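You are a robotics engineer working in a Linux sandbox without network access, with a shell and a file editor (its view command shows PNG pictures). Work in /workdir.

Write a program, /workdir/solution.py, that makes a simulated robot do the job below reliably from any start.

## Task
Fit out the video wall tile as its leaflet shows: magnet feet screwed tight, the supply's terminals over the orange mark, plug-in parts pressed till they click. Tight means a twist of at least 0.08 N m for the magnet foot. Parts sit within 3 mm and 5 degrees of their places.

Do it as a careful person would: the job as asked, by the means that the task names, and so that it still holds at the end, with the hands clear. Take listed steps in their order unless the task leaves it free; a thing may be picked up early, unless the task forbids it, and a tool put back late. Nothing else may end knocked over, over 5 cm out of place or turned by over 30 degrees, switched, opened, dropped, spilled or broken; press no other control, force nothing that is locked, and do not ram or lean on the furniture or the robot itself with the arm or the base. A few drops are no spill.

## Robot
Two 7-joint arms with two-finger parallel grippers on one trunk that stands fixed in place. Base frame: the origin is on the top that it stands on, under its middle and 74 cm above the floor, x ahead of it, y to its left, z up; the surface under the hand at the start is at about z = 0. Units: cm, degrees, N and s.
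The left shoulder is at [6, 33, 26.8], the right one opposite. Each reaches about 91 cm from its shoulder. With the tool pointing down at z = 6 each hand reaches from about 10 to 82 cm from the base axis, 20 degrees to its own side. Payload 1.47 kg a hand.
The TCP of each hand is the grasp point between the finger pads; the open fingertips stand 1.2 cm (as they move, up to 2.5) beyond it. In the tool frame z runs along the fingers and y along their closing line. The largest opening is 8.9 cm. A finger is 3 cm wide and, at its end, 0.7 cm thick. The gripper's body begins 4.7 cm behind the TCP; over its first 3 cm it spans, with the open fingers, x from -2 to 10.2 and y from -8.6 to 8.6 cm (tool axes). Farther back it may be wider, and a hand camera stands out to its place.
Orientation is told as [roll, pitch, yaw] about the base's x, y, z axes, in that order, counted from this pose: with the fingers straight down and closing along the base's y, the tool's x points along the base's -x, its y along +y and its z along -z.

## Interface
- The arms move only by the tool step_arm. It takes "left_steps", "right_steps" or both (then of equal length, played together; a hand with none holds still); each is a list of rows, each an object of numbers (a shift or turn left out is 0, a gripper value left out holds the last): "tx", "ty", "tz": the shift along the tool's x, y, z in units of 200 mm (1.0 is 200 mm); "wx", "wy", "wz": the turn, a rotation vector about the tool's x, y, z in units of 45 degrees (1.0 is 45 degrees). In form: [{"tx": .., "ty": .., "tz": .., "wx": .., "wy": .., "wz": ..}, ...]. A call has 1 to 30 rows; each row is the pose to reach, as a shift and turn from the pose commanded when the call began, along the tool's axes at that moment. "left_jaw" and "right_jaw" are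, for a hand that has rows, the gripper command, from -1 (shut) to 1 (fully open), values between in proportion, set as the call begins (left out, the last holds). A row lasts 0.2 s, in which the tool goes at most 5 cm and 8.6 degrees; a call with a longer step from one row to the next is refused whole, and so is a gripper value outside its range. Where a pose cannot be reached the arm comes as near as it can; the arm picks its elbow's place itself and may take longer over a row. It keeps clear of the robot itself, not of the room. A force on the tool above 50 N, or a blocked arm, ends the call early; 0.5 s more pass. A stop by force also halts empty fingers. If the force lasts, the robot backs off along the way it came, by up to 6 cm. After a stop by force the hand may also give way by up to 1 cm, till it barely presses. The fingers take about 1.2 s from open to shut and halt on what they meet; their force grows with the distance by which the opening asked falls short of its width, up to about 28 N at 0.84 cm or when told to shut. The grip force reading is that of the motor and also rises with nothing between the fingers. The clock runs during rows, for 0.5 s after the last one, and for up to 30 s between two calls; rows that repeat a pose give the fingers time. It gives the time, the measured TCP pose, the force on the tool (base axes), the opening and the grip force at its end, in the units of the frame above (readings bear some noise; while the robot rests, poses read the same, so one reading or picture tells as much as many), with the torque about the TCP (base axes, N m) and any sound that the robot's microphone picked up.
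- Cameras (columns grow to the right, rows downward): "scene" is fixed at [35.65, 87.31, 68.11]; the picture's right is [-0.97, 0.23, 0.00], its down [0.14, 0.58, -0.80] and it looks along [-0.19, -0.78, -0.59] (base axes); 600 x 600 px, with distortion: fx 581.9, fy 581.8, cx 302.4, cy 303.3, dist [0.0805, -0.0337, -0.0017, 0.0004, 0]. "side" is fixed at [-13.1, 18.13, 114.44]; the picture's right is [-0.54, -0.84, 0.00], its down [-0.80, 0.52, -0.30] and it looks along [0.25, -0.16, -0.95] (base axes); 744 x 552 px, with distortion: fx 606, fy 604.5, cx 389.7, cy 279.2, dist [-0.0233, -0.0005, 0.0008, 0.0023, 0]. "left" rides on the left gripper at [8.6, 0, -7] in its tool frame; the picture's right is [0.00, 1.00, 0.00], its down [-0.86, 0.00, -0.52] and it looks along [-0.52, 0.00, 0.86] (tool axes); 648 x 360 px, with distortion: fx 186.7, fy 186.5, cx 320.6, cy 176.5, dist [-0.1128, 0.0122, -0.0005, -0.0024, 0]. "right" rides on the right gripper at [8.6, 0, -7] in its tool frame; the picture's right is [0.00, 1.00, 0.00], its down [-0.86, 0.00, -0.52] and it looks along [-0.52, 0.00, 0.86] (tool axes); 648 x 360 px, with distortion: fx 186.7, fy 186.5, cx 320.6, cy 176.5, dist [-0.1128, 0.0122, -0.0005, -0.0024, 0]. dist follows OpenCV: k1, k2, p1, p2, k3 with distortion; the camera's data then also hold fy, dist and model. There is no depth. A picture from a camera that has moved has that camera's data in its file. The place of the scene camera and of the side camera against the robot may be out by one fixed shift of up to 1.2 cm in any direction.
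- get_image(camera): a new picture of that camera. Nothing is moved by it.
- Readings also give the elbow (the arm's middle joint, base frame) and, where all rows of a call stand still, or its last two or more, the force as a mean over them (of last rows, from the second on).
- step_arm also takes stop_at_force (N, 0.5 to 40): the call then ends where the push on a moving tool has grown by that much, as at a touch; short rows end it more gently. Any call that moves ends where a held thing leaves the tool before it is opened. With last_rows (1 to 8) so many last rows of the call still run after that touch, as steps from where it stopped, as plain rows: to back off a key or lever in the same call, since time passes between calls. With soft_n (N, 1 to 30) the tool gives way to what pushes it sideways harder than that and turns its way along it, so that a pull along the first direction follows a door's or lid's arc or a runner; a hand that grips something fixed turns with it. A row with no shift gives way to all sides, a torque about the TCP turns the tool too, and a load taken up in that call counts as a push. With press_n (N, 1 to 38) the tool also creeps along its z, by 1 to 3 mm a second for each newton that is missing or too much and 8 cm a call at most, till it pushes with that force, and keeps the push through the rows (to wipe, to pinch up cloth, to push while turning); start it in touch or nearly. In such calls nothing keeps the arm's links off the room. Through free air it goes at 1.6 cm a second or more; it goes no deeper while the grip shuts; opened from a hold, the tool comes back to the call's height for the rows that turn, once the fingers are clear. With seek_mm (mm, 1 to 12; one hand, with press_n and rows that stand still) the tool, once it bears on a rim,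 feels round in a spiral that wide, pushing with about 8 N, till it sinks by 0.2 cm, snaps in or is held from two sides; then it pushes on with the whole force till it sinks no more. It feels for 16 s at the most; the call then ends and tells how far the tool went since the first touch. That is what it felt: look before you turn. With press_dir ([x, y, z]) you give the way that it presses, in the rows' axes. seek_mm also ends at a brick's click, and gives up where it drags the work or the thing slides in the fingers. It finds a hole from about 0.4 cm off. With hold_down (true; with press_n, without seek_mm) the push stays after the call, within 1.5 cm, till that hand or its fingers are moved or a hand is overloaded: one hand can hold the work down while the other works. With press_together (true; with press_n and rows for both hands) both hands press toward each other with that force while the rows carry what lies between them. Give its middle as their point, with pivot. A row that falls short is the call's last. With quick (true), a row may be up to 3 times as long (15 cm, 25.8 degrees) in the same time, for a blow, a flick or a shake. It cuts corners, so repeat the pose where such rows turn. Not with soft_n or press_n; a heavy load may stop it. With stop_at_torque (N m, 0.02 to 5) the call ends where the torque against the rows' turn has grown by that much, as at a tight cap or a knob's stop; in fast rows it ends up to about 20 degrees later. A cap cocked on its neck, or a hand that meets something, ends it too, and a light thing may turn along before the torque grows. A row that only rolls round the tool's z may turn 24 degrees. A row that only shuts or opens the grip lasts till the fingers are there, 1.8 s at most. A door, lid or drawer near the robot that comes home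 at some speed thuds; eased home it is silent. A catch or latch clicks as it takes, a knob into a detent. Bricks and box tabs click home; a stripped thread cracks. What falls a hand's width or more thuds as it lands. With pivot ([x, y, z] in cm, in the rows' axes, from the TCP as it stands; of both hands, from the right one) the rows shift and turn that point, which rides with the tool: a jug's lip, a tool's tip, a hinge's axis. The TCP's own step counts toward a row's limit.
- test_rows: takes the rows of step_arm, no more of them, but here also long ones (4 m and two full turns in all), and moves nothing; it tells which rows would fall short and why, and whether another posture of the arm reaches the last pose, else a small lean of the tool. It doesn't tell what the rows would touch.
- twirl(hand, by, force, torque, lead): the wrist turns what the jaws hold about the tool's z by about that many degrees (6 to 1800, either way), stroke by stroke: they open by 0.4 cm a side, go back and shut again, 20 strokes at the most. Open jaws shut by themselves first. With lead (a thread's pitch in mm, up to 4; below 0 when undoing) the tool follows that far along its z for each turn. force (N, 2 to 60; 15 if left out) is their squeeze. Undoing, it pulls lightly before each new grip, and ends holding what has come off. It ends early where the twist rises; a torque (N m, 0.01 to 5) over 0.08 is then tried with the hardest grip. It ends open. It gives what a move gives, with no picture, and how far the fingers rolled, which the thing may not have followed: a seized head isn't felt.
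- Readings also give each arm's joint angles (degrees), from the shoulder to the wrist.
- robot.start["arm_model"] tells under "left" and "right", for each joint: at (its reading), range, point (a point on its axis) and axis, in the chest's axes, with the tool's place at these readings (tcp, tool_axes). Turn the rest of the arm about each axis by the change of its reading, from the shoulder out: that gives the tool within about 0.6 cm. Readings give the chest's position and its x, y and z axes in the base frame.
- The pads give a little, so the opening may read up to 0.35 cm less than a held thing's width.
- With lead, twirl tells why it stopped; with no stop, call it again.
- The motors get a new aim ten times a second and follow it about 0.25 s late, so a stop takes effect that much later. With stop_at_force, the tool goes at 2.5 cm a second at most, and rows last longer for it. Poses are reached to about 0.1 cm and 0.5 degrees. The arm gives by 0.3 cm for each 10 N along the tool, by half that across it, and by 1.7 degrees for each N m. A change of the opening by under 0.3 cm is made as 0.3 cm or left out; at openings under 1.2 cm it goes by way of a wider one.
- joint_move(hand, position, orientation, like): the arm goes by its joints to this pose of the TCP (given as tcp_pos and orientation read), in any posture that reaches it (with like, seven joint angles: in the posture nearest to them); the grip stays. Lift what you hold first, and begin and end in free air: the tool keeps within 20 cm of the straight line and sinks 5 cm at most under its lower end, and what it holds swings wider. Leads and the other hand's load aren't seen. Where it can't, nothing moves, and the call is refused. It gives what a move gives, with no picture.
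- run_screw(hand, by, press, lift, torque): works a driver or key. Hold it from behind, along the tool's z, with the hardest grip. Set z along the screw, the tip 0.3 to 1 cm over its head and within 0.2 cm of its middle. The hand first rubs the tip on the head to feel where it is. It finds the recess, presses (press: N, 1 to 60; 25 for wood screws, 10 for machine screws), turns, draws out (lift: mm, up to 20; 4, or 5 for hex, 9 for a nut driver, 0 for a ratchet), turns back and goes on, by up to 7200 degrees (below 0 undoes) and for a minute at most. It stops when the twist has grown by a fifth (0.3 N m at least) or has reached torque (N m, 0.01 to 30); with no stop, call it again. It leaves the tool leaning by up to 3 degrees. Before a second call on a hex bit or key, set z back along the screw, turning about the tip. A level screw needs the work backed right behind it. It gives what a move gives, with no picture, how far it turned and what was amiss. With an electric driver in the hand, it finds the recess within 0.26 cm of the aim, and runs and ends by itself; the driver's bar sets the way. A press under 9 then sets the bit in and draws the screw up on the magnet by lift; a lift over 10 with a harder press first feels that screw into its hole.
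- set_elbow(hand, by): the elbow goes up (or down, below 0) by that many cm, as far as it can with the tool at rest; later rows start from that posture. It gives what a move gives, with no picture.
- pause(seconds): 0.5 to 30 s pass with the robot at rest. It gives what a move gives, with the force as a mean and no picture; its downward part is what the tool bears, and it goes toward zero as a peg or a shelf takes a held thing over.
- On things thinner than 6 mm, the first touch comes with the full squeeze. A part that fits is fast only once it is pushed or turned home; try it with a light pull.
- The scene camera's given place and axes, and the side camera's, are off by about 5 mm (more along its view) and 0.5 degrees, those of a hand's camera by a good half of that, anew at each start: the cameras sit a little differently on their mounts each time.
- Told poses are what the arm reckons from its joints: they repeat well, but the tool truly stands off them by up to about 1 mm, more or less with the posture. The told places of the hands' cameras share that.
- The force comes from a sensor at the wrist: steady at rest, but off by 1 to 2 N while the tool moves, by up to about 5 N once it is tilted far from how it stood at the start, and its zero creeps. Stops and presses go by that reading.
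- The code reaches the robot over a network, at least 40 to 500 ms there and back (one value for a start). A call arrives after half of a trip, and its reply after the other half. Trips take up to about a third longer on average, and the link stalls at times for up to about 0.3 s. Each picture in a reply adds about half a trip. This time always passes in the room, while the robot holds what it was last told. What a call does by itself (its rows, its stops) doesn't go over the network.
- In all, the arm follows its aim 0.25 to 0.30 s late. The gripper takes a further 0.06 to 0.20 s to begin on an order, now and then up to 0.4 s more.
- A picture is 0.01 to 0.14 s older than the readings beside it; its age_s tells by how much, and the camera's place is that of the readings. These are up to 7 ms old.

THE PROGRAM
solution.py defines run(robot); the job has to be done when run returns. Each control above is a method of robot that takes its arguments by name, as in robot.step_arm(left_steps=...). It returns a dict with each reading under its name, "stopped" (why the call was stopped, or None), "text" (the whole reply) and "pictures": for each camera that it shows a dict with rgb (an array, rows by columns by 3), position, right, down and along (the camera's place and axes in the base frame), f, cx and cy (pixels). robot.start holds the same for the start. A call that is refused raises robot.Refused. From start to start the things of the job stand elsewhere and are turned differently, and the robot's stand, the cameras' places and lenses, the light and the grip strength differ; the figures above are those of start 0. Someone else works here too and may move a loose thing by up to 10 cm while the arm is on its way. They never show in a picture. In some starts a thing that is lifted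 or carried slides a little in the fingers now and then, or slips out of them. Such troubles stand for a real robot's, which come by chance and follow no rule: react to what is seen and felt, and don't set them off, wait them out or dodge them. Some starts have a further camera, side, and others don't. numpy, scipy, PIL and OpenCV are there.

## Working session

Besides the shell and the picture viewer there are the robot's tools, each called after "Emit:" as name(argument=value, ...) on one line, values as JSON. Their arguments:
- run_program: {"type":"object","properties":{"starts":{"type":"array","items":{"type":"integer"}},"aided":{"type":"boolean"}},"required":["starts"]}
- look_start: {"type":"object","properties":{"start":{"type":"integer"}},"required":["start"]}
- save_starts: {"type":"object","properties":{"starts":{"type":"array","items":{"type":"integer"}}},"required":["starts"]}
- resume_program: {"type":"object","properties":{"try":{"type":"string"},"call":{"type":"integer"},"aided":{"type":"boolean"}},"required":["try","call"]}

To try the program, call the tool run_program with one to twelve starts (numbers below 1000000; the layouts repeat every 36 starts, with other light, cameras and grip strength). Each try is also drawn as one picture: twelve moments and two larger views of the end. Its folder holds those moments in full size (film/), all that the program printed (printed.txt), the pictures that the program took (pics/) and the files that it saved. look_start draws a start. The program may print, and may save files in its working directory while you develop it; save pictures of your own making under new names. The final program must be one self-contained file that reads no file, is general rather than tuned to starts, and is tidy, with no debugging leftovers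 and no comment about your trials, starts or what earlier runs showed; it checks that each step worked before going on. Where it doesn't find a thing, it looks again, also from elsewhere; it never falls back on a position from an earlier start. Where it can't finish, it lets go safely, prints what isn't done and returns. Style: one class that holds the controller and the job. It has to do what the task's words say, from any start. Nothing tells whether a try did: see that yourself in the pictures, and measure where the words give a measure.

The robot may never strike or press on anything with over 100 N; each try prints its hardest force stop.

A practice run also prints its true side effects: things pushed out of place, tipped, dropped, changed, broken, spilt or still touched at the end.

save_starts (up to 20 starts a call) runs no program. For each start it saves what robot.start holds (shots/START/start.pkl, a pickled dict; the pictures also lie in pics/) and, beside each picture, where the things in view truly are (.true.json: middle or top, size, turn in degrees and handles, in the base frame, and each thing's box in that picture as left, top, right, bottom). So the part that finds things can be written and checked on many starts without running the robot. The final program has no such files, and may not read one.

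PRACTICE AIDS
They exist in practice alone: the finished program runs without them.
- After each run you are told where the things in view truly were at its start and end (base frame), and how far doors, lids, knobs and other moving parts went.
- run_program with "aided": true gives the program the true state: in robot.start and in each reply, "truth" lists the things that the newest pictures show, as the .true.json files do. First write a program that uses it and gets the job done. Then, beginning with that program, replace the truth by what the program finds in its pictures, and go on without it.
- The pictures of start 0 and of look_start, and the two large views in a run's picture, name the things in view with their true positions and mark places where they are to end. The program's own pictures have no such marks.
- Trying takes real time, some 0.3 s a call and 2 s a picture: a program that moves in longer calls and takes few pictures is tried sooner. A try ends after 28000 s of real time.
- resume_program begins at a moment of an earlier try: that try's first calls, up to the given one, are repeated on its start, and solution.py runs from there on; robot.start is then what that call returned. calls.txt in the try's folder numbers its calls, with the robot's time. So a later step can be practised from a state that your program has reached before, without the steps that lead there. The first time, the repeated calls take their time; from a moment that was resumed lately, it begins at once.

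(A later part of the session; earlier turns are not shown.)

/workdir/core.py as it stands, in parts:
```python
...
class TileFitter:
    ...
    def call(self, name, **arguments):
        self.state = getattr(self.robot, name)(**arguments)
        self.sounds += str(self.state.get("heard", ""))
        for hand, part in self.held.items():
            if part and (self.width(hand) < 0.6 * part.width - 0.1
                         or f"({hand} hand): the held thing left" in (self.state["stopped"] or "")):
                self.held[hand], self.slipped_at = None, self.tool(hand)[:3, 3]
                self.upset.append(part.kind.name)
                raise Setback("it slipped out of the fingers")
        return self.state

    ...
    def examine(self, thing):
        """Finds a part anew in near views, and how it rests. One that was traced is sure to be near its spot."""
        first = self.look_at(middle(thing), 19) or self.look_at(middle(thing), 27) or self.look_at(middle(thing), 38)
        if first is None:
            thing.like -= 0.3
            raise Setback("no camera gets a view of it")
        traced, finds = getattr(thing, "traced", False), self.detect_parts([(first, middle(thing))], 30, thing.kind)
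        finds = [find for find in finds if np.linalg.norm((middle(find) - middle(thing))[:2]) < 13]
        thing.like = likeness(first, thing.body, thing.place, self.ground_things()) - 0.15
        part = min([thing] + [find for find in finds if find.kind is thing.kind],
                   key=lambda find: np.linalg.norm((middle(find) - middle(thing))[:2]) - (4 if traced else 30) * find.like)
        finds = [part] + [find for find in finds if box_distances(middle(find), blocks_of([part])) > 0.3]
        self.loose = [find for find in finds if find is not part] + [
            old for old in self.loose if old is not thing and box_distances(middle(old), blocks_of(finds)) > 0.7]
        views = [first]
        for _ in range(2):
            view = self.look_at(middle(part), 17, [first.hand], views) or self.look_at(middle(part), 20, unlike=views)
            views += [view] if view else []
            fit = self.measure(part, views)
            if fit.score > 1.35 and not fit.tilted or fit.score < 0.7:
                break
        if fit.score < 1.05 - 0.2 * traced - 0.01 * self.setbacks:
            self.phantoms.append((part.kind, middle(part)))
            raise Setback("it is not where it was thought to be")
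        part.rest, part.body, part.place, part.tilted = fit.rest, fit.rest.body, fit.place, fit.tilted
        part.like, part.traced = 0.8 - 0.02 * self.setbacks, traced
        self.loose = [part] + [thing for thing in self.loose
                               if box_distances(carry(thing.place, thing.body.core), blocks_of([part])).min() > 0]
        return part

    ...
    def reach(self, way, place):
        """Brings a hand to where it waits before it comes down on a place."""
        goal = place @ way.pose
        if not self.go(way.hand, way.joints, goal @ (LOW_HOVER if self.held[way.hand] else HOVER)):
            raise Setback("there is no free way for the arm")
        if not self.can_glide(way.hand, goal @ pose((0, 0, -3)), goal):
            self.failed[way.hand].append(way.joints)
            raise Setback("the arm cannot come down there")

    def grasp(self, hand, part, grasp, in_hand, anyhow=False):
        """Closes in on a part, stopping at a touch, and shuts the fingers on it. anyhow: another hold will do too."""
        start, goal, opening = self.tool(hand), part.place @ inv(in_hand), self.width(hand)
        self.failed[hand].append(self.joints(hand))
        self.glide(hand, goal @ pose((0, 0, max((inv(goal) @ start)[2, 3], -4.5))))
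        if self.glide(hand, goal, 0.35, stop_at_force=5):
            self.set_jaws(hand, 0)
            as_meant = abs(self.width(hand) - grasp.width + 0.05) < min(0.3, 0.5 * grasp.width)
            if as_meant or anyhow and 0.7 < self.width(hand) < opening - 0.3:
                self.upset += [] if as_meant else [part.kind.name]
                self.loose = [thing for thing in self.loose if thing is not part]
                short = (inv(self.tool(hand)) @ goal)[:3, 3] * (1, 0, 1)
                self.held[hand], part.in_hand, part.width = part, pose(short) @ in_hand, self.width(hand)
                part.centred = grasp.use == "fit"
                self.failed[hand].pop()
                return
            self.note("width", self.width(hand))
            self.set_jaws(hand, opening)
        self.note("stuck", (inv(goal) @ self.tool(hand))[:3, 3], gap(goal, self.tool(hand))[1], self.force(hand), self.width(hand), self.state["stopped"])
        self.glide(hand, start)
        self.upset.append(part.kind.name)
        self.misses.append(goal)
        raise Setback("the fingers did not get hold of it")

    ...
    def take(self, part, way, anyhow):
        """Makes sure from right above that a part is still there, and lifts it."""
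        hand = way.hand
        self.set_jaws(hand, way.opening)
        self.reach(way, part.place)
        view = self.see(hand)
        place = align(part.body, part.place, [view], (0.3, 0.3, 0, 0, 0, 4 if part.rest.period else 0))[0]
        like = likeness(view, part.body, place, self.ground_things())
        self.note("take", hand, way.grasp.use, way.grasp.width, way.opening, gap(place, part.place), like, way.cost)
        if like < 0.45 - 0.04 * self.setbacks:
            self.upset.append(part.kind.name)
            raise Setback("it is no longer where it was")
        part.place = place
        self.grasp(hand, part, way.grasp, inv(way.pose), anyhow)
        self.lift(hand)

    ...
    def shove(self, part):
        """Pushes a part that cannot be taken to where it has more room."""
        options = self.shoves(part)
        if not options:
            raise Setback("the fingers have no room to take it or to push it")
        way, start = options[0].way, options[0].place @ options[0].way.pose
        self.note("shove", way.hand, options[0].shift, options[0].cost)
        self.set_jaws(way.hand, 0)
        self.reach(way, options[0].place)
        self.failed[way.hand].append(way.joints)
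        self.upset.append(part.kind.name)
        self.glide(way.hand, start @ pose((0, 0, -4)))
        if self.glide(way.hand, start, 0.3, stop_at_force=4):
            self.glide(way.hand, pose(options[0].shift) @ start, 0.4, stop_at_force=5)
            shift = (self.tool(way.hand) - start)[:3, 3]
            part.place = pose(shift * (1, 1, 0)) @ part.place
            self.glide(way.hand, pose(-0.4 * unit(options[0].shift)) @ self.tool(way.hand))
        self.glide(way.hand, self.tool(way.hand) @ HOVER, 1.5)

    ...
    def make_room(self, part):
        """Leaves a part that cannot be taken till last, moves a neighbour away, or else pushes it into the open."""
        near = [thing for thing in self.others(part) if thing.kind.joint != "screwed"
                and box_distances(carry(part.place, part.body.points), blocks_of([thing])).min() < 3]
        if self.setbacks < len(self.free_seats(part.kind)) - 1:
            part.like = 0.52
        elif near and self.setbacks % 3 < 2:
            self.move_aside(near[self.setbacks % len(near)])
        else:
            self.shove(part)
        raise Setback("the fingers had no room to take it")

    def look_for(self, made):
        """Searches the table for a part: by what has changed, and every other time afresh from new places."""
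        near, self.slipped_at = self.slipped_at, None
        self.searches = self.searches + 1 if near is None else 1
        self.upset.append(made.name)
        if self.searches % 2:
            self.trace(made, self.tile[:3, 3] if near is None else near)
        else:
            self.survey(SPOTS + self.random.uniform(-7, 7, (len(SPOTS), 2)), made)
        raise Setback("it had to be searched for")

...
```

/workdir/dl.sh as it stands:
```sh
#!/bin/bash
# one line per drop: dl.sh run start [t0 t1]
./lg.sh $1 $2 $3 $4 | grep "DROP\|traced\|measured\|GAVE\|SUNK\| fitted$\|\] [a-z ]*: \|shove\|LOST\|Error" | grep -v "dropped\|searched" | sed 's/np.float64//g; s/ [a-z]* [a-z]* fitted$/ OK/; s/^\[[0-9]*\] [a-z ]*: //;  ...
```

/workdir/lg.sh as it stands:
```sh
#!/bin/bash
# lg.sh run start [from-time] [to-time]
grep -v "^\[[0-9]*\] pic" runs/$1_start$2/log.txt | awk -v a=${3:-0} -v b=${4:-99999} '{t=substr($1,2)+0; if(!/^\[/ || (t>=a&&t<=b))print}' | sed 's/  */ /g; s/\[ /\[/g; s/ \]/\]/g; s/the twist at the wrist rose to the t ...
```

Emit:
run_program(starts=[108,111,113,119,121,122,124,125,126,127,128,130], aided=true)

```text
start 108: the program ran to its end; ended at 2148 s after 1134 calls; force stops 1, the hardest at 50 N; side effects: none; picture: runs/045_start108/film.png
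truly, at the start (base frame, cm): power supply middle [3.6, -16.5, 1.5], turned 55.0 degrees; hub cover middle [27.8, -31.1, 1.5], turned -95.0 degrees; magnet foot middle [54.5, 21.3, 1.2], turned -119.0 degrees; magnet foot middle [8.3, 16.2, 1.2], turned -174.0 degrees; magnet foot middle [29.8, 23.0, 1.2], turned -123.0 degrees; magnet foot middle [13.2, 16.2, 1.2], turned -156.0 degrees; locating pin middle [17.2, 34.8, 0.7], turned 54.0 degrees; locating pin middle [10.6, 24.3, 0.7], turned -157.0 degrees; side lock middle [46.0, 33.7, 0.8], turned -79.0 degrees; side lock middle [13.2, 1.1, 0.8], turned -3.0 degrees; power inlet middle [39.2, -37.2, 1.4], turned -96.0 degrees; power outlet middle [40.0, -26.7, 1.4], turned 93.0 degrees; carrying handle middle [34.1, 34.1, 0.7], turned -15.0 degrees; hub board middle [60.3, -36.9, 0.9], turned -52.0 degrees; receiving card middle [38.5, -48.6, 0.8], turned 37.0 degrees; narrow led module middle [40.1, 60.0, 6.4], turned -90.0 degrees
truly, at the end (base frame, cm): power supply middle [26.2, -3.9, 3.9], turned -90.0 degrees; hub cover middle [32.9, -4.0, 3.9], turned -90.0 degrees; magnet foot middle [21.3, -14.1, 3.9], turned 145.0 degrees; magnet foot middle [21.4, 6.1, 3.9], turned -141.0 degrees; magnet foot middle [41.6, 6.1, 3.9], turned 154.0 degrees; magnet foot middle [41.5, -14.1, 3.9], turned -72.0 degrees; locating pin middle [42.0, 1.2, 4.1], turned -35.0 degrees; locating pin middle [42.0, -9.2, 4.1], turned 29.0 degrees; side lock middle [31.5, 6.2, 3.7], turned -90.0 degrees; side lock middle [31.4, -14.2, 3.7], turned -90.0 degrees; power inlet middle [21.3, 0.6, 4.0], turned -21.0 degrees; power outlet middle [21.2, -8.6, 4.0], turned 77.0 degrees; carrying handle middle [38.4, -4.0, 4.7],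 turned 90.0 degrees; hub board middle [32.8, -4.0, 3.4], turned -90.0 degrees; receiving card middle [32.8, -4.0, 4.1], turned -90.0 degrees; narrow led module middle [23.9, 60.0, 6.4], turned -90.0 degrees
fitted 15 t 2148.0

start 111: the program ran to its end; ended at 2566 s after 1380 calls; force stops 0; side effects: none; picture: runs/045_start111/film.png
truly, at the start (base frame, cm): power supply middle [20.2, -49.0, 1.5], turned -14.0 degrees; hub cover middle [38.3, -42.5, 1.5], turned 99.0 degrees; magnet foot middle [8.8, -12.2, 1.2], turned 58.0 degrees; magnet foot middle [15.9, -28.1, 1.2], turned -113.0 degrees; magnet foot middle [20.0, -23.2, 1.2], turned 114.0 degrees; locating pin middle [18.8, 4.8, 0.7], turned -115.0 degrees; locating pin middle [42.5, 23.3, 0.7], turned -115.0 degrees; side lock middle [59.6, 9.0, 0.8], turned -88.0 degrees; side lock middle [11.8, -1.6, 0.8], turned -103.0 degrees; power inlet middle [52.3, -47.0, 1.4], turned -56.0 degrees; power outlet middle [22.3, -59.3, 1.4], turned 112.0 degrees; carrying handle middle [15.9, -14.4, 0.7], turned -96.0 degrees; hub board middle [64.7, -50.7, 0.9], turned -5.0 degrees; receiving card middle [50.5, -61.0, 0.8], turned 32.0 degrees; lock holder middle [43.5, 8.0, 0.7], turned -90.0 degrees; tile leaflet middle [62.4, -19.0, 13.3], turned -90.0 degrees
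truly, at the end (base frame, cm): power supply middle [31.2, -19.0, 3.9], turned -90.0 degrees; hub cover middle [37.9, -18.9, 3.9], turned -90.0 degrees; magnet foot middle [26.4, -29.0, 3.9], turned 33.0 degrees; magnet foot middle [46.6, -8.9, 3.9], turned -68.0 degrees; magnet foot middle [26.4, -8.8, 3.9], turned -137.0 degrees; magnet foot middle [46.6, -29.1, 3.9], turned -67.0 degrees; locating pin middle [47.1, -13.8, 4.1], turned -6.0 degrees; locating pin middle [47.1, -24.2, 4.1], turned 175.0 degrees; side lock middle [36.5, -8.8, 3.7], turned 90.0 degrees; side lock middle [36.5, -29.2, 3.7], turned 90.0 degrees; power inlet middle [26.3, -14.3, 4.0], turned 49.0 degrees; power outlet middle [26.3, -23.5, 4.0], turned -7.0 degrees; carrying handle middle [43.5, -19.0, 4.7], turned 90.0 degrees; hub board middle [37.9, -19.0, 3.4], turned 90.0 degrees; receiving card middle [37.9, -18.9, 4.0], turned -90.0 degrees; narrow led module middle [28.9, 45.0, 6.4], turned -90.0 degrees
fitted 15 t 2565.7

start 113: the program ran to its end; ended at 2346 s after 1304 calls; force stops 0; side effects: none; picture: runs/045_start113/film.png
truly, at the start (base frame, cm): power supply middle [40.2, -59.0, 1.5], turned 163.0 degrees; hub cover middle [38.7, -41.7, 1.5], turned -87.0 degrees; magnet foot middle [16.1, 14.0, 1.2], turned 54.0 degrees; magnet foot middle [30.0, 21.6, 1.2], turned 78.0 degrees; magnet foot middle [13.3, -5.6, 1.2], turned 123.0 degrees; magnet foot middle [17.2, -11.9, 1.2], turned 13.0 degrees; locating pin middle [15.8, -17.1, 0.7], turned 9.0 degrees; locating pin middle [36.2, -1.2, 0.7], turned -75.0 degrees; side lock middle [43.8, -2.0, 0.8], turned 176.0 degrees; side lock middle [56.3, 20.6, 0.8], turned 161.0 degrees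; power inlet middle [15.3, -44.7, 1.4], turned -113.0 degrees; power outlet middle [47.5, -38.9, 1.4], turned 127.0 degrees; carrying handle middle [59.7, 8.6, 0.7], turned 139.0 degrees; hub board middle [30.6, -43.3, 0.9], turned 89.0 degrees; receiving card middle [17.0, -64.4, 0.8], turned -136.0 degrees; tile leaflet middle [62.4, -19.0, 13.3], turned -90.0 degrees
truly, at the end (base frame, cm): power supply middle [31.2, -19.0, 3.9], turned -90.0 degrees; hub cover middle [37.8, -19.1, 3.9], turned -90.0 degrees; magnet foot middle [46.6, -8.9, 3.9], turned -51.0 degrees; magnet foot middle [26.4, -8.9, 3.9], turned 64.0 degrees; magnet foot middle [46.6, -29.1, 3.9], turned -73.0 degrees; magnet foot middle [26.4, -29.1, 3.9], turned -31.0 degrees; locating pin middle [47.1, -24.2, 4.1], turned -171.0 degrees; locating pin middle [47.1, -13.8, 4.1], turned -172.0 degrees; side lock middle [36.5, -29.2, 3.7], turned 90.0 degrees; side lock middle [36.5, -8.8, 3.7], turned 90.0 degrees; power inlet middle [26.3, -14.4, 4.0], turned -9.0 degrees; power outlet middle [26.3, -23.6, 4.0], turned 137.0 degrees; carrying handle middle [43.5, -19.0, 4.7], turned 90.0 degrees; hub board middle [37.9, -19.0, 3.4], turned -90.0 degrees; receiving card middle [37.9, -19.0, 4.1], turned 90.0 degrees; narrow led module middle [28.9, 45.0, 6.4], turned -90.0 degrees
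fitted 15 t 2346.0

start 119: the program ran to its end; ended at 2139 s after 992 calls; force stops 0; side effects: none; picture: runs/045_start119/film.png
truly, at the start (base frame, cm): power supply middle [24.7, -38.8, 1.5], turned -14.0 degrees; hub cover middle [43.3, -42.1, 1.5], turned -81.0 degrees; magnet foot middle [33.9, 22.5, 1.2], turned 129.0 degrees; magnet foot middle [15.7, 18.2, 1.2], turned -80.0 degrees; magnet foot middle [56.6, 9.9, 1.2], turned -77.0 degrees; magnet foot middle [17.4, -18.9, 1.2], turned -20.0 degrees; locating pin middle [16.6, -25.7, 0.7], turned -99.0 degrees; locating pin middle [32.6, -1.5, 0.7], turned 32.0 degrees; side lock middle [42.3, 22.7, 0.8], turned 144.0 degrees; side lock middle [10.6, -11.1, 0.8], turned 101.0 degrees; power inlet middle [12.7, -43.7, 1.4], turned -166.0 degrees; power outlet middle [41.0, -53.5, 1.4], turned -112.0 degrees; carrying handle middle [53.8, 19.0, 0.7], turned 115.0 degrees; hub board middle [29.5, -65.1, 0.9], turned -158.0 degrees; receiving card middle [52.3, -59.4, 0.8], turned 102.0 degrees; tile leaflet middle [62.6, -21.2, 13.3], turned -89.0 degrees
truly, at the end (base frame, cm): power supply middle [24.7, -38.8, 1.5], turned -14.0 degrees; hub cover middle [43.3, -42.1, 1.5], turned -81.0 degrees; magnet foot middle [26.4, -29.1, 3.9], turned -137.0 degrees; magnet foot middle [46.6, -29.1, 3.9], turned 0.0 degrees; magnet foot middle [58.1, 0.9, 1.0], turned -88.0 degrees; magnet foot middle [46.6, -8.9, 3.9], turned -117.0 degrees; locating pin middle [16.6, -25.7, 0.7], turned -99.0 degrees; locating pin middle [32.6, -1.5, 0.7], turned 32.0 degrees; side lock middle [42.3, 22.7, 0.8], turned 144.0 degrees; side lock middle [10.6, -11.1, 0.8], turned 101.0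 degrees; power inlet middle [12.7, -43.7, 1.4], turned -166.0 degrees; power outlet middle [41.0, -53.5, 1.4], turned -112.0 degrees; carrying handle middle [53.8, 19.0, 0.7], turned 115.0 degrees; hub board middle [29.5, -65.1, 0.9], turned -158.0 degrees; receiving card middle [52.3, -59.4, 0.8], turned 102.0 degrees; narrow led module middle [28.9, 45.0, 6.4], turned -90.0 degrees
fitted 3 t 2138.7

start 121: the program ran to its end; ended at 2578 s after 1482 calls; force stops 1, the hardest at 50 N; side effects: none; picture: runs/045_start121/film.png
truly, at the start (base frame, cm): power supply middle [30.5, -69.9, 1.5], turned 120.0 degrees; hub cover middle [17.9, -49.5, 1.5], turned 2.0 degrees; magnet foot middle [10.2, -17.0, 1.2], turned -37.0 degrees; magnet foot middle [18.6, -20.2, 1.2], turned -83.0 degrees; magnet foot middle [27.7, -13.2, 1.2], turned -149.0 degrees; magnet foot middle [54.3, -5.5, 1.2], turned -99.0 degrees; locating pin middle [20.7, -37.1, 0.6], turned 128.0 degrees; locating pin middle [9.2, -12.5, 0.7], turned -158.0 degrees; side lock middle [41.4, 10.5, 0.8], turned 88.0 degrees; side lock middle [13.6, 5.8, 0.8], turned -54.0 degrees; power inlet middle [32.5, -48.3, 1.4], turned 106.0 degrees; power outlet middle [40.5, -50.2, 1.4], turned -68.0 degrees; carrying handle middle [40.3, -12.6, 0.7], turned 176.0 degrees; hub board middle [49.4, -71.2, 0.9], turned -17.0 degrees; receiving card middle [52.0, -58.8, 0.8], turned 12.0 degrees; lock holder middle [43.5, -2.0, 0.7], turned -90.0 degrees
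truly, at the end (base frame, cm): power supply middle [31.2, -29.0, 3.9], turned -90.0 degrees; hub cover middle [37.9, -29.0, 3.9], turned 90.0 degrees; magnet foot middle [46.5, -18.9, 3.9], turned -13.0 degrees; magnet foot middle [26.3, -39.1, 3.9], turned 15.0 degrees; magnet foot middle [26.3, -18.9, 3.9], turned -4.0 degrees; magnet foot middle [46.5, -39.1, 3.9], turned -105.0 degrees; locating pin middle [47.0, -34.2, 4.1], turned 101.0 degrees; locating pin middle [47.0, -23.8, 4.1], turned -7.0 degrees; side lock middle [36.4, -39.2, 3.7], turned 89.0 degrees; side lock middle [36.4, -18.8, 3.7], turned -91.0 degrees; power inlet middle [26.2, -24.4, 4.0], turned 46.0 degrees; power outlet middle [26.2, -33.6, 4.0], turned -180.0 degrees; carrying handle middle [43.4, -29.0, 4.7], turned 90.0 degrees; hub board middle [37.8, -29.0, 3.4], turned -90.0 degrees; receiving card middle [37.8, -29.0, 4.0], turned -91.0 degrees; corner post middle [37.3, 72.0, 7.5], turned -90.0 degrees
fitted 15 t 2578.0

start 122: the program ran to its end; ended at 2932 s after 1720 calls; force stops 2, the hardest at 50 N; side effects: lock holder tipped; picture: runs/045_start122/film.png
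truly, at the start (base frame, cm): power supply middle [11.4, -10.6, 1.5], turned -140.0 degrees; hub cover middle [41.7, -27.6, 1.5], turned -84.0 degrees; magnet foot middle [28.3, 35.5, 1.2], turned 3.0 degrees; magnet foot middle [12.3, 10.0, 1.2], turned -99.0 degrees; magnet foot middle [18.7, 30.5, 1.2], turned 39.0 degrees; magnet foot middle [42.7, 13.3, 1.2], turned -2.0 degrees; locating pin middle [37.3, 38.6, 0.7], turned -4.0 degrees; locating pin middle [29.7, 11.4, 0.7], turned 141.0 degrees; side lock middle [47.6, 39.4, 0.8], turned 27.0 degrees; side lock middle [15.1, 2.1, 0.8], turned -31.0 degrees; power inlet middle [19.7, -52.1, 1.4], turned -18.0 degrees; power outlet middle [53.5, -37.9, 1.4], turned -114.0 degrees; carrying handle middle [54.7, 27.6, 0.7], turned 86.0 degrees; hub board middle [28.1, -39.9, 0.9], turned -130.0 degrees; receiving card middle [47.8, -53.1, 0.8], turned 83.0 degrees; tile leaflet middle [62.0, -2.8, 13.3], turned -92.0 degrees
truly, at the end (base frame, cm): power supply middle [31.2, -4.0, 3.9], turned -90.0 degrees; hub cover middle [37.9, -4.0, 3.9], turned -90.0 degrees; magnet foot middle [46.5, -14.2, 3.9], turned -96.0 degrees; magnet foot middle [46.5, 6.0, 3.9], turned -3.0 degrees; magnet foot middle [26.3, 6.0, 3.9], turned -132.0 degrees; magnet foot middle [26.3, -14.2, 3.9], turned 119.0 degrees; locating pin middle [47.0, -9.3, 4.1], turned -34.0 degrees; locating pin middle [47.1, 1.1, 4.1], turned 10.0 degrees; side lock middle [36.4, 6.1, 3.7], turned -90.0 degrees; side lock middle [36.4, -14.3, 3.7], turned -90.0 degrees; power inlet middle [26.2, 0.5, 4.0], turned -79.0 degrees; power outlet middle [26.2, -8.7, 4.0], turned 171.0 degrees; carrying handle middle [43.4, -4.1, 4.7], turned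 90.0 degrees; hub board middle [37.8, -4.1, 3.4], turned 90.0 degrees; narrow led module middle [28.9, 60.0, 6.4], turned -90.0 degrees; narrow led module middle [34.3, 60.0, 6.4], turned -90.0 degrees
fitted 15 t 2931.7

start 124: the program ran to its end; ended at 2660 s after 1559 calls; force stops 1, the hardest at 50 N; side effects: none; picture: runs/045_start124/film.png
truly, at the start (base frame, cm): power supply middle [23.3, -37.3, 1.5], turned -128.0 degrees; hub cover middle [35.7, -37.7, 1.5], turned -92.0 degrees; magnet foot middle [12.1, 17.1, 1.2], turned -115.0 degrees; magnet foot middle [29.6, 5.1, 1.2], turned 60.0 degrees; magnet foot middle [15.8, 19.3, 1.0], turned 87.0 degrees; magnet foot middle [30.7, 27.1, 1.2], turned 97.0 degrees; locating pin middle [7.3, 21.8, 0.7], turned -82.0 degrees; locating pin middle [13.1, 5.1, 0.7], turned -21.0 degrees; side lock middle [30.1, 18.1, 0.8], turned -177.0 degrees; side lock middle [6.6, -8.5, 0.8], turned -18.0 degrees; power inlet middle [56.7, -53.1, 1.4], turned 113.0 degrees; power outlet middle [47.0, -43.9, 1.4], turned -175.0 degrees; carrying handle middle [49.9, 17.0, 0.7], turned -82.0 degrees; hub board middle [34.3, -61.1, 0.9], turned 175.0 degrees; receiving card middle [41.9, -52.2, 0.8], turned 142.0 degrees; tile leaflet middle [57.4, -14.0, 13.3], turned -90.0 degrees
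truly, at the end (base frame, cm): power supply middle [26.2, -14.0, 3.9], turned -90.0 degrees; hub cover middle [32.9, -14.0, 3.9], turned -90.0 degrees; magnet foot middle [41.6, -24.1, 3.9], turned -64.0 degrees; magnet foot middle [41.6, -3.9, 3.9], turned 121.0 degrees; magnet foot middle [21.4, -24.1, 3.9], turned -6.0 degrees; magnet foot middle [21.4, -3.9, 3.9], turned -151.0 degrees; locating pin middle [42.1, -8.8, 4.1], turned 173.0 degrees; locating pin middle [42.1, -19.2, 4.1], turned -27.0 degrees; side lock middle [31.5, -24.2, 3.7], turned -90.0 degrees; side lock middle [31.5, -3.8, 3.7], turned 90.0 degrees; power inlet middle [21.3, -9.4, 4.0], turned 172.0 degrees; power outlet middle [21.3, -18.6, 4.0], turned 85.0 degrees; carrying handle middle [38.5, -14.0, 4.7], turned 90.0 degrees; hub board middle [32.9, -14.0, 3.4], turned 90.0 degrees; receiving card middle [32.9, -14.0, 4.1], turned -90.0 degrees; narrow led module middle [23.9, 50.0, 6.4], turned -90.0 degrees
fitted 15 t 2660.0

start 125: the program ran to its end; ended at 2783 s after 1615 calls; force stops 0; side effects: none; picture: runs/045_start125/film.png
truly, at the start (base frame, cm): power supply middle [20.5, -24.1, 1.5], turned -88.0 degrees; hub cover middle [33.6, -22.3, 1.5], turned -95.0 degrees; magnet foot middle [31.4, 41.7, 1.2], turned -92.0 degrees; magnet foot middle [23.4, 18.4, 1.2], turned -19.0 degrees; magnet foot middle [32.2, 17.2, 1.0], turned 170.0 degrees; magnet foot middle [19.1, 20.5, 1.2], turned 178.0 degrees; locating pin middle [19.7, 12.7, 0.7], turned 92.0 degrees; locating pin middle [54.8, 35.8, 0.7], turned 75.0 degrees; side lock middle [43.3, 18.2, 0.8], turned -87.0 degrees; side lock middle [40.0, 40.3, 0.8], turned 143.0 degrees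; power inlet middle [41.1, -17.7, 1.4], turned -123.0 degrees; power outlet middle [48.8, -25.3, 1.4], turned -141.0 degrees; carrying handle middle [10.8, 11.7, 0.7], turned -156.0 degrees; hub board middle [56.7, -36.3, 0.9], turned -17.0 degrees; receiving card middle [61.3, -45.2, 0.8], turned -22.0 degrees; video wall tile middle [36.5, 1.0, 2.2], turned -90.0 degrees
truly, at the end (base frame, cm): power supply middle [31.2, 0.9, 3.9], turned -90.0 degrees; hub cover middle [37.9, 0.9, 3.9], turned -90.0 degrees; magnet foot middle [46.6, 11.0, 3.9], turned 104.0 degrees; magnet foot middle [46.6, -9.2, 3.9], turned 17.0 degrees; magnet foot middle [26.4, 11.0, 3.9], turned 155.0 degrees; magnet foot middle [26.4, -9.2, 3.9], turned -94.0 degrees; locating pin middle [46.5, 8.4, 3.1], turned 52.0 degrees; locating pin middle [47.0, -4.3, 4.1], turned 173.0 degrees; side lock middle [36.5, -9.3, 3.7], turned -90.0 degrees; side lock middle [36.5, 11.1, 3.7], turned 90.0 degrees; power inlet middle [26.3, 5.5, 4.0], turned -168.0 degrees; power outlet middle [26.3, -3.7, 4.0], turned -51.0 degrees; carrying handle middle [10.8, 11.7, 0.7], turned -156.0 degrees; hub board middle [37.9, 0.9, 3.4], turned 90.0 degrees; receiving card middle [37.9, 0.9, 4.1], turned 90.0 degrees; narrow led module middle [28.9, 65.0, 6.4], turned -90.0 degrees
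fitted 13 t 2782.6

start 126: the program ran to its end; ended at 3436 s after 1715 calls; force stops 1, the hardest at 50 N; side effects: none; picture: runs/045_start126/film.png
truly, at the start (base frame, cm): power supply middle [11.5, -17.5, 1.5], turned 53.0 degrees; hub cover middle [31.8, -33.4, 1.5], turned -59.0 degrees; magnet foot middle [34.8, 34.1, 1.2], turned 162.0 degrees; magnet foot middle [34.4, 19.5, 1.2], turned -1.0 degrees; magnet foot middle [45.6, 44.3, 1.2], turned -36.0 degrees; magnet foot middle [19.1, 31.6, 1.2], turned 131.0 degrees; locating pin middle [10.6, 12.7, 0.7], turned -175.0 degrees; locating pin middle [31.2, 17.3, 0.7], turned 62.0 degrees; side lock middle [58.9, 30.8, 0.8], turned 69.0 degrees; side lock middle [10.2, -0.1, 0.8], turned 118.0 degrees; power inlet middle [43.1, -24.9, 1.4], turned 6.0 degrees; power outlet middle [44.9, -19.1, 1.4], turned 21.0 degrees; carrying handle middle [45.2, 17.1, 0.7], turned -178.0 degrees; hub board middle [46.4, -50.5, 0.9], turned -165.0 degrees; receiving card middle [53.3, -27.7, 0.8], turned -150.0 degrees; tile leaflet middle [62.2, 2.0, 13.3], turned -91.0 degrees
truly, at the end (base frame, cm): power supply middle [31.2, 1.1, 3.9], turned -90.0 degrees; hub cover middle [37.9, 1.1, 3.9], turned -90.0 degrees; magnet foot middle [26.4, 11.1, 3.9], turned 171.0 degrees; magnet foot middle [46.6, 11.1, 3.9], turned 130.0 degrees; magnet foot middle [26.4, -9.1, 3.9], turned 34.0 degrees; magnet foot middle [46.6, -9.1, 3.9], turned 41.0 degrees; locating pin middle [47.0, -4.2, 4.1], turned -174.0 degrees; locating pin middle [47.1, 6.2, 4.1], turned 31.0 degrees; side lock middle [36.5, 11.2, 3.7], turned 90.0 degrees; side lock middle [36.5, -9.2, 3.7], turned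 -90.0 degrees; power inlet middle [26.3, 5.6, 4.0], turned 141.0 degrees; power outlet middle [26.3, -3.6, 4.0], turned -9.0 degrees; carrying handle middle [43.5, 1.0, 4.7], turned 90.0 degrees; hub board middle [37.9, 1.0, 3.4], turned 90.0 degrees; narrow led module middle [28.9, 65.0, 6.4], turned -90.0 degrees; red dot matrix block middle [21.8, -71.5, 0.7], turned -95.0 degrees
fitted 15 t 3436.1

start 127: the program ran to its end; ended at 2070 s after 1140 calls; force stops 1, the hardest at 50 N; side effects: none; picture: runs/045_start127/film.png
truly, at the start (base frame, cm): power supply middle [14.2, -15.3, 1.5], turned -96.0 degrees; hub cover middle [40.7, -45.0, 1.5], turned 162.0 degrees; magnet foot middle [62.6, 27.4, 1.2], turned 111.0 degrees; magnet foot middle [36.3, 17.8, 1.2], turned -39.0 degrees; magnet foot middle [12.3, 3.0, 1.2], turned -135.0 degrees; magnet foot middle [18.6, 14.0, 1.2], turned 78.0 degrees; locating pin middle [19.2, 30.9, 0.7], turned 79.0 degrees; locating pin middle [25.3, 15.7, 0.6], turned 68.0 degrees; side lock middle [39.7, 39.8, 0.8], turned -128.0 degrees; side lock middle [27.0, 43.2, 0.8], turned -86.0 degrees; power inlet middle [23.2, -23.7, 1.4], turned -95.0 degrees; power outlet middle [43.0, -23.9, 1.4], turned -172.0 degrees; carrying handle middle [51.1, 30.1, 2.1], turned 86.0 degrees; hub board middle [52.2, -27.5, 0.9], turned -22.0 degrees; receiving card middle [40.6, -32.8, 0.8], turned 25.0 degrees; pillar cap middle [31.0, 52.0, 1.3], turned -86.0 degrees
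truly, at the end (base frame, cm): power supply middle [31.2, 1.0, 3.9], turned -90.0 degrees; hub cover middle [37.9, 0.9, 3.9], turned -90.0 degrees; magnet foot middle [26.4, -9.1, 3.9], turned 19.0 degrees; magnet foot middle [46.6, -9.1, 3.9], turned -29.0 degrees; magnet foot middle [46.6, 11.1, 3.9], turned -25.0 degrees; magnet foot middle [26.4, 11.1, 3.9], turned -156.0 degrees; locating pin middle [47.0, 6.2, 4.1], turned -11.0 degrees; locating pin middle [47.1, -4.2, 4.1], turned 169.0 degrees; side lock middle [36.5, 11.2, 3.7], turned 90.0 degrees; side lock middle [36.5, -9.2, 3.7], turned 90.0 degrees; power inlet middle [26.3, 5.5, 4.0], turned 85.0 degrees; power outlet middle [26.3, -3.7, 4.0], turned 158.0 degrees; carrying handle middle [43.5, 1.0, 4.7], turned 90.0 degrees; hub board middle [37.9, 1.0, 3.4], turned 90.0 degrees; receiving card middle [37.9, 1.0, 4.1], turned 90.0 degrees; red dot matrix block middle [21.8, -71.5, 0.7], turned -95.0 degrees
fitted 15 t 2069.8

start 128: the program ran to its end; ended at 2882 s after 1421 calls; force stops 1, the hardest at 50 N; side effects: none; picture: runs/045_start128/film.png
truly, at the start (base frame, cm): power supply middle [38.3, -45.0, 1.5], turned -96.0 degrees; hub cover middle [41.0, -27.4, 1.5], turned -104.0 degrees; magnet foot middle [22.0, 35.3, 1.2], turned 52.0 degrees; magnet foot middle [28.2, 13.0, 1.2], turned 85.0 degrees; magnet foot middle [32.5, 37.7, 1.2], turned -118.0 degrees; magnet foot middle [12.6, -0.6, 1.2], turned -78.0 degrees; locating pin middle [28.7, 34.2, 0.7], turned 96.0 degrees; locating pin middle [41.7, 32.2, 0.7], turned 75.0 degrees; side lock middle [10.3, -7.4, 0.8], turned 114.0 degrees; side lock middle [56.6, 24.1, 0.8], turned -131.0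 degrees; power inlet middle [62.9, -35.7, 1.4], turned 56.0 degrees; power outlet middle [48.1, -54.1, 1.4], turned 106.0 degrees; carrying handle middle [8.2, 19.3, 0.7], turned -42.0 degrees; hub board middle [25.0, -29.7, 0.9], turned -169.0 degrees; receiving card middle [6.9, -20.7, 0.8], turned -37.0 degrees; tile leaflet middle [57.2, -4.2, 13.3], turned -90.0 degrees
truly, at the end (base frame, cm): power supply middle [26.2, -4.1, 3.9], turned -90.0 degrees; hub cover middle [32.9, -4.0, 3.9], turned -90.0 degrees; magnet foot middle [41.6, -14.1, 3.9], turned 19.0 degrees; magnet foot middle [21.4, 6.1, 3.9], turned -104.0 degrees; magnet foot middle [41.6, 6.1, 3.9], turned -95.0 degrees; magnet foot middle [21.4, -14.1, 3.9], turned -46.0 degrees; locating pin middle [42.1, -9.2, 4.1], turned -11.0 degrees; locating pin middle [42.0, 1.2, 4.1], turned -103.0 degrees; side lock middle [31.5, 6.2, 3.7], turned 90.0 degrees; side lock middle [31.5, -14.2, 3.7], turned -90.0 degrees; power inlet middle [21.3, 0.6, 4.0], turned -154.0 degrees; power outlet middle [21.3, -8.6, 4.0], turned 79.0 degrees; carrying handle middle [38.5, -4.0, 4.7], turned 90.0 degrees; hub board middle [32.9, -4.0, 3.4], turned 90.0 degrees; receiving card middle [32.9, -4.0, 4.1], turned -89.0 degrees; narrow led module middle [23.9, 60.0, 6.4], turned -90.0 degrees
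fitted 15 t 2881.5

start 130: the program ran to its end; ended at 2119 s after 1033 calls; force stops 0; side effects: none; picture: runs/045_start130/film.png
truly, at the start (base frame, cm): power supply middle [45.3, -71.0, 1.5], turned 52.0 degrees; hub cover middle [16.6, -68.2, 1.5], turned 173.0 degrees; magnet foot middle [19.3, -44.6, 1.2], turned -161.0 degrees; magnet foot middle [40.1, 2.4, 1.2], turned 92.0 degrees; magnet foot middle [35.3, -0.5, 1.2], turned -79.0 degrees; magnet foot middle [13.3, -20.9, 1.2], turned 176.0 degrees; locating pin middle [13.9, -12.7, 0.7], turned 94.0 degrees; locating pin middle [55.5, -13.7, 0.7], turned 62.0 degrees; side lock middle [35.9, -15.3, 0.8], turned -6.0 degrees; side lock middle [43.0, -23.4, 0.8], turned 82.0 degrees; power inlet middle [34.9, -58.9, 1.4], turned -156.0 degrees; power outlet middle [48.5, -83.0, 1.4], turned -8.0 degrees; carrying handle middle [50.7, 3.2, 0.7], turned 26.0 degrees; hub board middle [10.9, -45.6, 0.9], turned -99.0 degrees; receiving card middle [62.3, -68.4, 0.8], turned -95.0 degrees; lock holder middle [43.5, -12.0, 0.7], turned -90.0 degrees
truly, at the end (base frame, cm): power supply middle [31.2, -38.9, 3.9], turned -90.0 degrees; hub cover middle [37.9, -38.9, 3.9], turned -90.0 degrees; magnet foot middle [46.5, -49.0, 3.9], turned -159.0 degrees; magnet foot middle [46.5, -28.8, 3.9], turned -9.0 degrees; magnet foot middle [26.3, -28.8, 3.9], turned -11.0 degrees; magnet foot middle [26.3, -49.0, 3.9], turned 170.0 degrees; locating pin middle [47.0, -44.2, 4.1], turned 9.0 degrees; locating pin middle [47.0, -33.7, 4.1], turned -12.0 degrees; side lock middle [36.4, -49.1, 3.7], turned 90.0 degrees; side lock middle [36.4, -28.7, 3.7], turned 90.0 degrees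; power inlet middle [26.2, -34.3, 4.0], turned 114.0 degrees; power outlet middle [26.2, -43.5, 4.0], turned 142.0 degrees; carrying handle middle [43.4, -38.9, 4.7], turned -90.0 degrees; hub board middle [37.8, -38.9, 3.4], turned -90.0 degrees; receiving card middle [37.8, -39.0, 4.0], turned -90.0 degrees; corner post middle [37.3, 62.0, 7.5], turned -90.0 degrees
fitted 15 t 2118.6
```

```bash
cd /workdir && for s in 108 111 113 121 122 124 126 127 128 130; do echo "== $s: $(./lg.sh 045 $s | grep '\] [a-z ]*: \|shove\|LOST' | sed 's/^\[\([0-9]*\)\] [a-z]* \?\([a-z]*\): /\1 \2 /; s/it is not where it was thought to be/NT/; s/the fingers did not get hold of it/nohold/; s/the fingers have no room to take it or to push it/NOPUSH/; s/the fingers had no room to take it/noroom/; s/no camera gets a view of it/noview/; s/it is no longer where it was/gone/; s/it slipped out of the fingers/SLIP/; s/the arm cannot come down there/nodown/; s/there is no free way for the arm/noway/; s/it had to be searched for/search/; s/LOST in \([a-z_]*\).*/LOST \1/' | tr '\n' '|' | cut -c1-900)"; done; grep -h "  > " runs/045_*/log.txt | sed 's/  */ /g' | cut -c1-210 | head -24
```

```text
== 108: 
== 111: 126  nohold|167  gone|2002 lock it does not go into its socket|
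== 113: [327] LOST joint_move|327  SLIP|336  search|[1084] LOST step_arm|1084 board SLIP|1097 board search|1944 lock it does not go into its socket|
== 121: 321  it has slid in the fingers|325  it is caught|360  it does not meet its socket|371  it has turned in the fingers|383  it does not meet its socket|816  NT|821  NOPUSH|821  noview|848  NT|857  NOPUSH|916  search|1287  it is caught|[1852] LOST joint_move|1852 outlet SLIP|1861 outlet search|
== 122: 296  nodown|513  nodown|[787] LOST joint_move|787  SLIP|849  search|869  NT|892  NT|906  NOPUSH|948  search|994  NT|1920 lock it does not go into its socket|[2217] LOST joint_move|2217 pin SLIP|2296 pin search|2307 pin NT|2507 pin NT|2522 pin NT|2536 pin NT|2550 pin NT|2560 pin NT|2628 pin search|2638 pin NT|2646 pin NT|2656 pin NT|2672 pin NT|2681 pin NT|2714 pin search|
== 124: [1024] LOST joint_move|1024 board SLIP|1121 board search|[1213] LOST joint_move|1213 board SLIP|1231 board search|[1652] LOST joint_move|1652 outlet SLIP|1663 outlet search|2133 pin noroom|2560 handle nohold|
== 126: 114  noway|160  nohold|[209] LOST joint_move|209  SLIP|218  search|778  noway|802  noway|914  it has slid in the fingers|934  it does not meet its socket|952  it does not meet its socket|970  it does not meet its socket|[1508] LOST joint_move|1508 board SLIP|1523 board search|[1562] LOST joint_move|1562 board SLIP|1572 board search|1945 card it does not go into its socket|
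== 127: 1608 pin noroom|[1783] shove right [-8. 0. 0.] -8.6|1805 pin noroom|[1816] shove right [-8. 0. 0.] -8.26|1832 pin noroom|[1845] shove right [-8. 0. 0.] -6.4|1864 pin noroom|
== 128: [388] LOST joint_move|388  SLIP|414  search|[2014] LOST joint_move|2014 lock SLIP|2025 lock search|2273 lock it does not go into its socket|[2418] LOST joint_move|2418 pin SLIP|2432 pin search|
== 130: 2015 handle gone|
[2048] > step_arm l tcp [41.91 1.37 7.98] F [ 0.2 -1.4 0.6] mean None M [0.22 0.04 0. ] w 0.0 | stopped in row 1 (left hand): passed its limit at 50 N (the readings are from after the stop) {'heard': 'snap'}
[449] > joint_move r tcp [-32.54 -49.41 38.79] F [-0.2 -0.1 0.1] mean None M [ 0.01 -0.04 0.01] w 8.84 | stopped (left hand): the held thing left the tool 
[1631] > step_arm r tcp [ 12.7 -69.99 35.44] F [ 0.4 0.5 -0.5] mean None M [-0.05 0.04 0.03] w 8.84 | stopped in row 3 (left hand): the arm was blocked (arm near the other arm) 
[1078] > step_arm r tcp [ 26.18 -39.36 9.31] F [-0.6 -0.2 0. ] mean None M [ 0.05 -0.07 0. ] w 3.47 | {'right hand out of reach, approached as far as the arm can': 'row 2 (row 2: joint 5, 7 at its end (1 is at 
[1140] > step_arm r tcp [ 26.29 -39.36 9.09] F [-0.3 -0.2 0.5] mean None M [ 0.04 -0.07 0. ] w 3.44 | {'right hand out of reach, approached as far as the arm can': 'row 3 (row 3: joint 5, 7 at its end (1 is at 
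[1264] > step_arm r tcp [ 26.1 -39.33 11.76] F [-0.5 -0.2 0.4] mean None M [ 0.03 -0.07 0. ] w 3.44 | {'right hand out of reach, approached as far as the arm can': 'row 4 (row 4: joint 5, 7 at its end (1 is at 
[2474] > step_arm r tcp [ 47.13 -24.03 7.95] F [-1.8 0.5 1.1] mean None M [-0.11 -0.14 0. ] w 0.0 | stopped in row 1 (right hand): passed its limit at 50 N (the readings are from after the stop) {'heard': 'snap
[855] > joint_move r tcp [46.98 16.12 11.79] F [-0.7 -0.7 0.1] mean None M [ 0.11 -0.1 0.05] w 8.88 | {'heard': 'thud'}
[1433] > step_arm r tcp [38. -4.11 7.27] F [-0.7 -0.6 0.5] mean None M [ 0.1 -0.12 -0.01] w 0.0 | stopped in row 1 (right hand): passed its limit at 50 N (the readings are from after the stop) {'heard': 'snap'}
[2488] > step_arm r tcp [46.97 1.3 7.83] F [-1.5 -1.3 -0.4] mean None M [ 0.21 -0.21 -0.01] w 0.64 | stopped in row 1 (right hand): passed its limit at 50 N (the readings are from after the stop) {'heard': 'sna
[1392] > step_arm r tcp [ 32.75 -14.23 7.25] F [-0.1 0.4 0.8] mean None M [0.09 0.04 0. ] w 0.0 | stopped in row 1 (right hand): passed its limit at 50 N (the readings are from after the stop) {'heard': 'snap'}
[2295] > step_arm l tcp [ 42.29 -19.13 8.34] F [0.7 2.8 3. ] mean None M [-0.02 0.17 -0.01] w 0.0 | stopped in row 1 (left hand): the arm was blocked (hand on something outside) 
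[2321] > step_arm l tcp [ 42.22 -19.17 8.34] F [0.5 2.5 3.7] mean None M [ 0.06 0.15 -0.01] w 0.0 | stopped in row 1 (left hand): the arm was blocked (hand on something outside) 
[3083] > step_arm r tcp [46.96 6.27 7.94] F [0.6 0.9 0.8] mean None M [-0.3 0.11 0.01] w 0.0 | stopped in row 1 (right hand): passed its limit at 50 N (the readings are from after the stop) {'heard': 'snap'}
[1772] > step_arm l tcp [46.78 6.52 7.96] F [0.9 0.4 1.1] mean None M [-0.08 0.11 0.03] w 0.0 | stopped in row 1 (left hand): passed its limit at 50 N (the readings are from after the stop) {'heard': 'snap'}
[1328] > step_arm l tcp [32.69 -3.87 7.49] F [ 0. -0.1 2.2] mean None M [0. 0.06 0. ] w 0.0 | stopped in row 1 (left hand): passed its limit at 50 N (the readings are from after the stop) 
```

```bash
cd /workdir && CAP=1500 ./dl.sh 045 119 | tail -n +2; ./lg.sh 045 119 | grep -B4 -A3 "LOST" | head -30; echo; CAP=1300 ./dl.sh 045 125 | tail -n 2;  ./lg.sh 045 125 | grep -B5 -A2 "LOST" | tail -12
```

```text
[324] LOST in step_arm [array([33.94, 22.54, 4.8]), array([-32.54, 49.52, 38.8])] stopped in row 7 (right hand|SLIP|traced [54.1 -42.4 1.3 0.4]|[414]m0[56.5 9.8 1.1]1.6
[449] LOST in joint_move [array([-32.55, -49.41, 38.7]), array([54.34, 6.45, 7.9])] stopped (left hand): the h|SLIP|traced [54.3 6.5 1.2 1.5]|[475]m0[54.2 6.5 1.1]1.67|nohold|[599]m0[33.9 22.5 1.1]1.69
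[641] LOST in joint_move [array([-32.63, -49.47, 38.8]), array([26.62, -29.11, 10.4])] stopped (left hand): th|SLIP|traced [27.9 -28.5 4.6 1.4]|[667]m1[27.4 -28.5 6.0]0.4|NT|[679]m1[46.4 -8.7 2.9]0.66|NT|[691]m1[27. -8.8 3.9]1.05|[698]m1[26.5 -8.5 2.9]0.94|NT|[788]m1[63.5 1.7 0.9]1.63|[788] shove right [-1.7 -1. 0.] 7.24|noroom|[834]m0[17.4 -18.9 1.1]1.74|it does not meet its socket|it does not meet its socket|it does not meet its socket|it does not meet its socket|[938]m0[16.1 7.7 1.1]1.74|[1150] foot fitted|[1162]m1[62.8 0.9 1.0]1.5 T100.81|[1167]m1[62.7 1.0 0.9]1.59|noroom|noview|[1179]m2[26.2 -14.3 1.7]0.48|NT|[1194]m1[62.8 0.9 0.8]1.66|[1194] shove left [-6. 0. 0.] 8.06|noroom|[1240]m1[58.1 0.8 0.8]1.72|NOPUSH|traced [57.9 1.6 1. 1.5] [26.6 -29.2 4.6 1.0]|[1327]m1[58.1 0.8 0.9]1.61|NOPUSH|[1343]m0[26.4 -29.1 4.2]1.45|[1527] foot fitted|[1542]m1[58.1 0.7 0.7]1.61|NOPUSH|[1556]m1[58.1 0.8 0.9]1.53|NOPUSH|[1570]m1[58.1 0.9 0.9]1.6|NOPUSH|[1583]m1[58.1 0.9 0.9]1.69|NOPUSH|[1595]m1[58.1 0.9 0.9]1.67|NOPUSH|traced [57.9 1.6 1. 1.4] [27.2 -27.9 6.1 0.4]|[1673]m1[58.1 0.8 0.9]1.71|NOPUSH|[1686]m1[58.1 0.9 0.9]1.63|NOPUSH|[1700]m1[58.1 0.8 0.7]1.53|NOPUSH|[1717]m1[58.1 0.9 0.9]1.69|NOPUSH|[1732]m1[58.1 0.8 0.8]1.53|NOPUSH|[1821]m1[58.1 0.9 0.9]1.52|NOPUSH|noview|noview|[1833]m1[26.1 -8.8 2.8]0.95|[1840]m1[26.1 -8.8 3.4]0.7 T125.0|NT|noview|traced [57.9 1.6 1. 1.5] [27.4 -28.2 6.1 0.4]|[1924]m1[58.1 0.8 0.8]1.6|NOPUSH|noview|noview|[1936]m3[43.3 33.1 0.9]1.01|[1943]m1[43.2 32.7 1.

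[298] foot fitted
[298] -- foot
[308] measured 0 [33.97 22.55 1.15] [1.42 1.34 1.34] 0.0
[316] take right fit 1.96 3.46 [0.02 0.] 0.85 0.0
[324] LOST in step_arm [array([33.94, 22.54, 4.84]), array([-32.54, 49.52, 38.84])] stopped in row 7 (right hand): the held thing left the tool; the commanded pose is now
[324] foot: it slipped out of the fingers
[327] -- foot
[403] traced [54.1 -42.4 1.3 0.44]
[403] foot: it had to be searched for
[403] -- foot
[414] measured 0 [56.53 9.87 1.11] [1.6 1.59 1.25] 0.0
[432] take left fit 1.96 3.46 [0.07 0.] 0.77 0.0
[449] LOST in joint_move [array([-32.55, -49.41, 38.79]), array([54.34, 6.45, 7.92])] stopped (left hand): the held thing left the tool; the commanded pose is now the mea
[449] foot: it slipped out of the fingers
[449] -- foot
[449] > joint_move r tcp [-32.54 -49.41 38.79] F [-0.2 -0.1 0.1] mean None M [0.01 -0.04 0.01] w 8.84 | stopped (left hand): the held thing left the tool 
--
[558] foot: it had to be searched for
[558] -- foot
[599] measured 0 [33.91 22.52 1.15] [1.69 1.68 1.24] 0.0
[614] take left fit 1.96 3.46 [0.08 0.] 0.83 0.8
[641] LOST in joint_move [array([-32.63, -49.47, 38.83]), array([26.62, -29.11, 10.49])] stopped (left hand): the held thing left the tool; the commanded pose is now the 
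[641] foot: it slipped out of the fingers
[641] -- foot
[652] traced [27.9 -28.5 4.6 1.4]

[2213] LOST in joint_move [array([22.99, -62.51, 38.7]), array([47.01, 6.28, 8.9])] stopped (left hand): the h|SLIP|traced [46.3 8.6 3. 1.7] [38.9 3.6 6. 1.3]|[2237]m1[46.4 8.4 3.1]1.78|NOPUSH|[2253]m1[54.7 35.7 0.6]1.66|OK|[2375]m1[46.4 8.4 3.1]1.78|NOPUSH|[2383]m1[46.4 8.4 3.1]1.79|NOPUSH|[2392]m1[46.4 8.4 3.2]1.75|NOPUSH|[2402]m1[46.4 8.4 3.1]1.8|NOPUSH|[2412]m1[46.4 8.4 3.2]1.76|NOPUSH|traced [46.3 8.6 3. 1.7] [38.9 3.6 6. 1.3]|[2428]m1[46.4 8.4 3.1]1.79|NOPUSH|[2438]m1[46.4 8.4 3.1]1.8|NOPUSH|[2446]m1[46.4 8.4 3.1]1.81|NOPUSH|[2455]m1[46.4 8.4 3.1]1.79|NOPUSH|[2463]m0[41.1 -3.9 6.4]0.4 T35.53|NT|[2523]m1[46.5 8.3 3.1]1.6|NOPUSH|[2531]m1[46.5 8.4 2.9]1.8 T78.65|[2536]m1[46.5 8.4 3.0]1.7 T93.09|NOPUSH|[2547]m1[35.9 -5.1 0.6]0.17|NT|[2557]m1[46.5 8.4 3.1]1.72|NOPUSH|[2565]m1[47.2 -4.4 2.6]0.5 T57.07|NT|traced [46.3 8.6 3. 1.7] [38.9 3.8 6. 1.3]|[2591]m1[46.4 8.4 3.1]1.77|NOPUSH|[2600]m1[46.4 8.4 2.8]1.8|NOPUSH|[2608]m1[46.4 8.4 3.2]1.74|NOPUSH|[2616]m0[46.6 5.9 3.4]0.82|[2622]m0[46.5 6.1 3.5]0.6 T33.28|NT|[2633]m0[35.2 -2.6 6.5]0.64|NT|[2692]m1[46.4 8.4 3.1]1.79|NOPUSH|[2701]m1[31.5 -4.9 5.7]1.0 T83.62|[2706]m1[31.0 -5.0 5.1]0.85|[2706] shove left [-0. -8. 0.] -0.46|noroom|[2745]m1[46.5 8.3 3.1]1.57|NOPUSH|[2753]m1[46.5 8.3 3.0]1.7|NOPUSH|[2761]m0[37.6 3.2 5.8]0.5 T40.84|NT|tra

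[541] LOST in step_arm [array([23.35, 18.36, 6.91]), array([-32.53, 49.38, 38.79])] stopped in row 4 (right hand): the held thing left the tool; the commanded pose is now
[541] foot: it slipped out of the fingers
[544] -- foot
--
[2143] measured 1 [19.65 12.66 0.62] [1.73 1.45 1.41] 90.0
[2158] take right give 0.54 2.04 [0.06 1.11] 0.94 0.0
[2190] TRUE right [-0.05 0.03 0.] tilt 46 44.9
[2193] TRUE right [-0.05 0.03 0.] tilt 46 44.9
[2193] meet [0.18 3.65] 0.93 [-0.06 0.09 -0.14] 2.96 [46. -18.16 9.76]
[2213] LOST in joint_move [array([22.99, -62.51, 38.79]), array([47.01, 6.28, 8.94])] stopped (left hand): the held thing left the tool; the commanded pose is now the mea
[2213] locating pin: it slipped out of the fingers
[2216] -- locating pin
```

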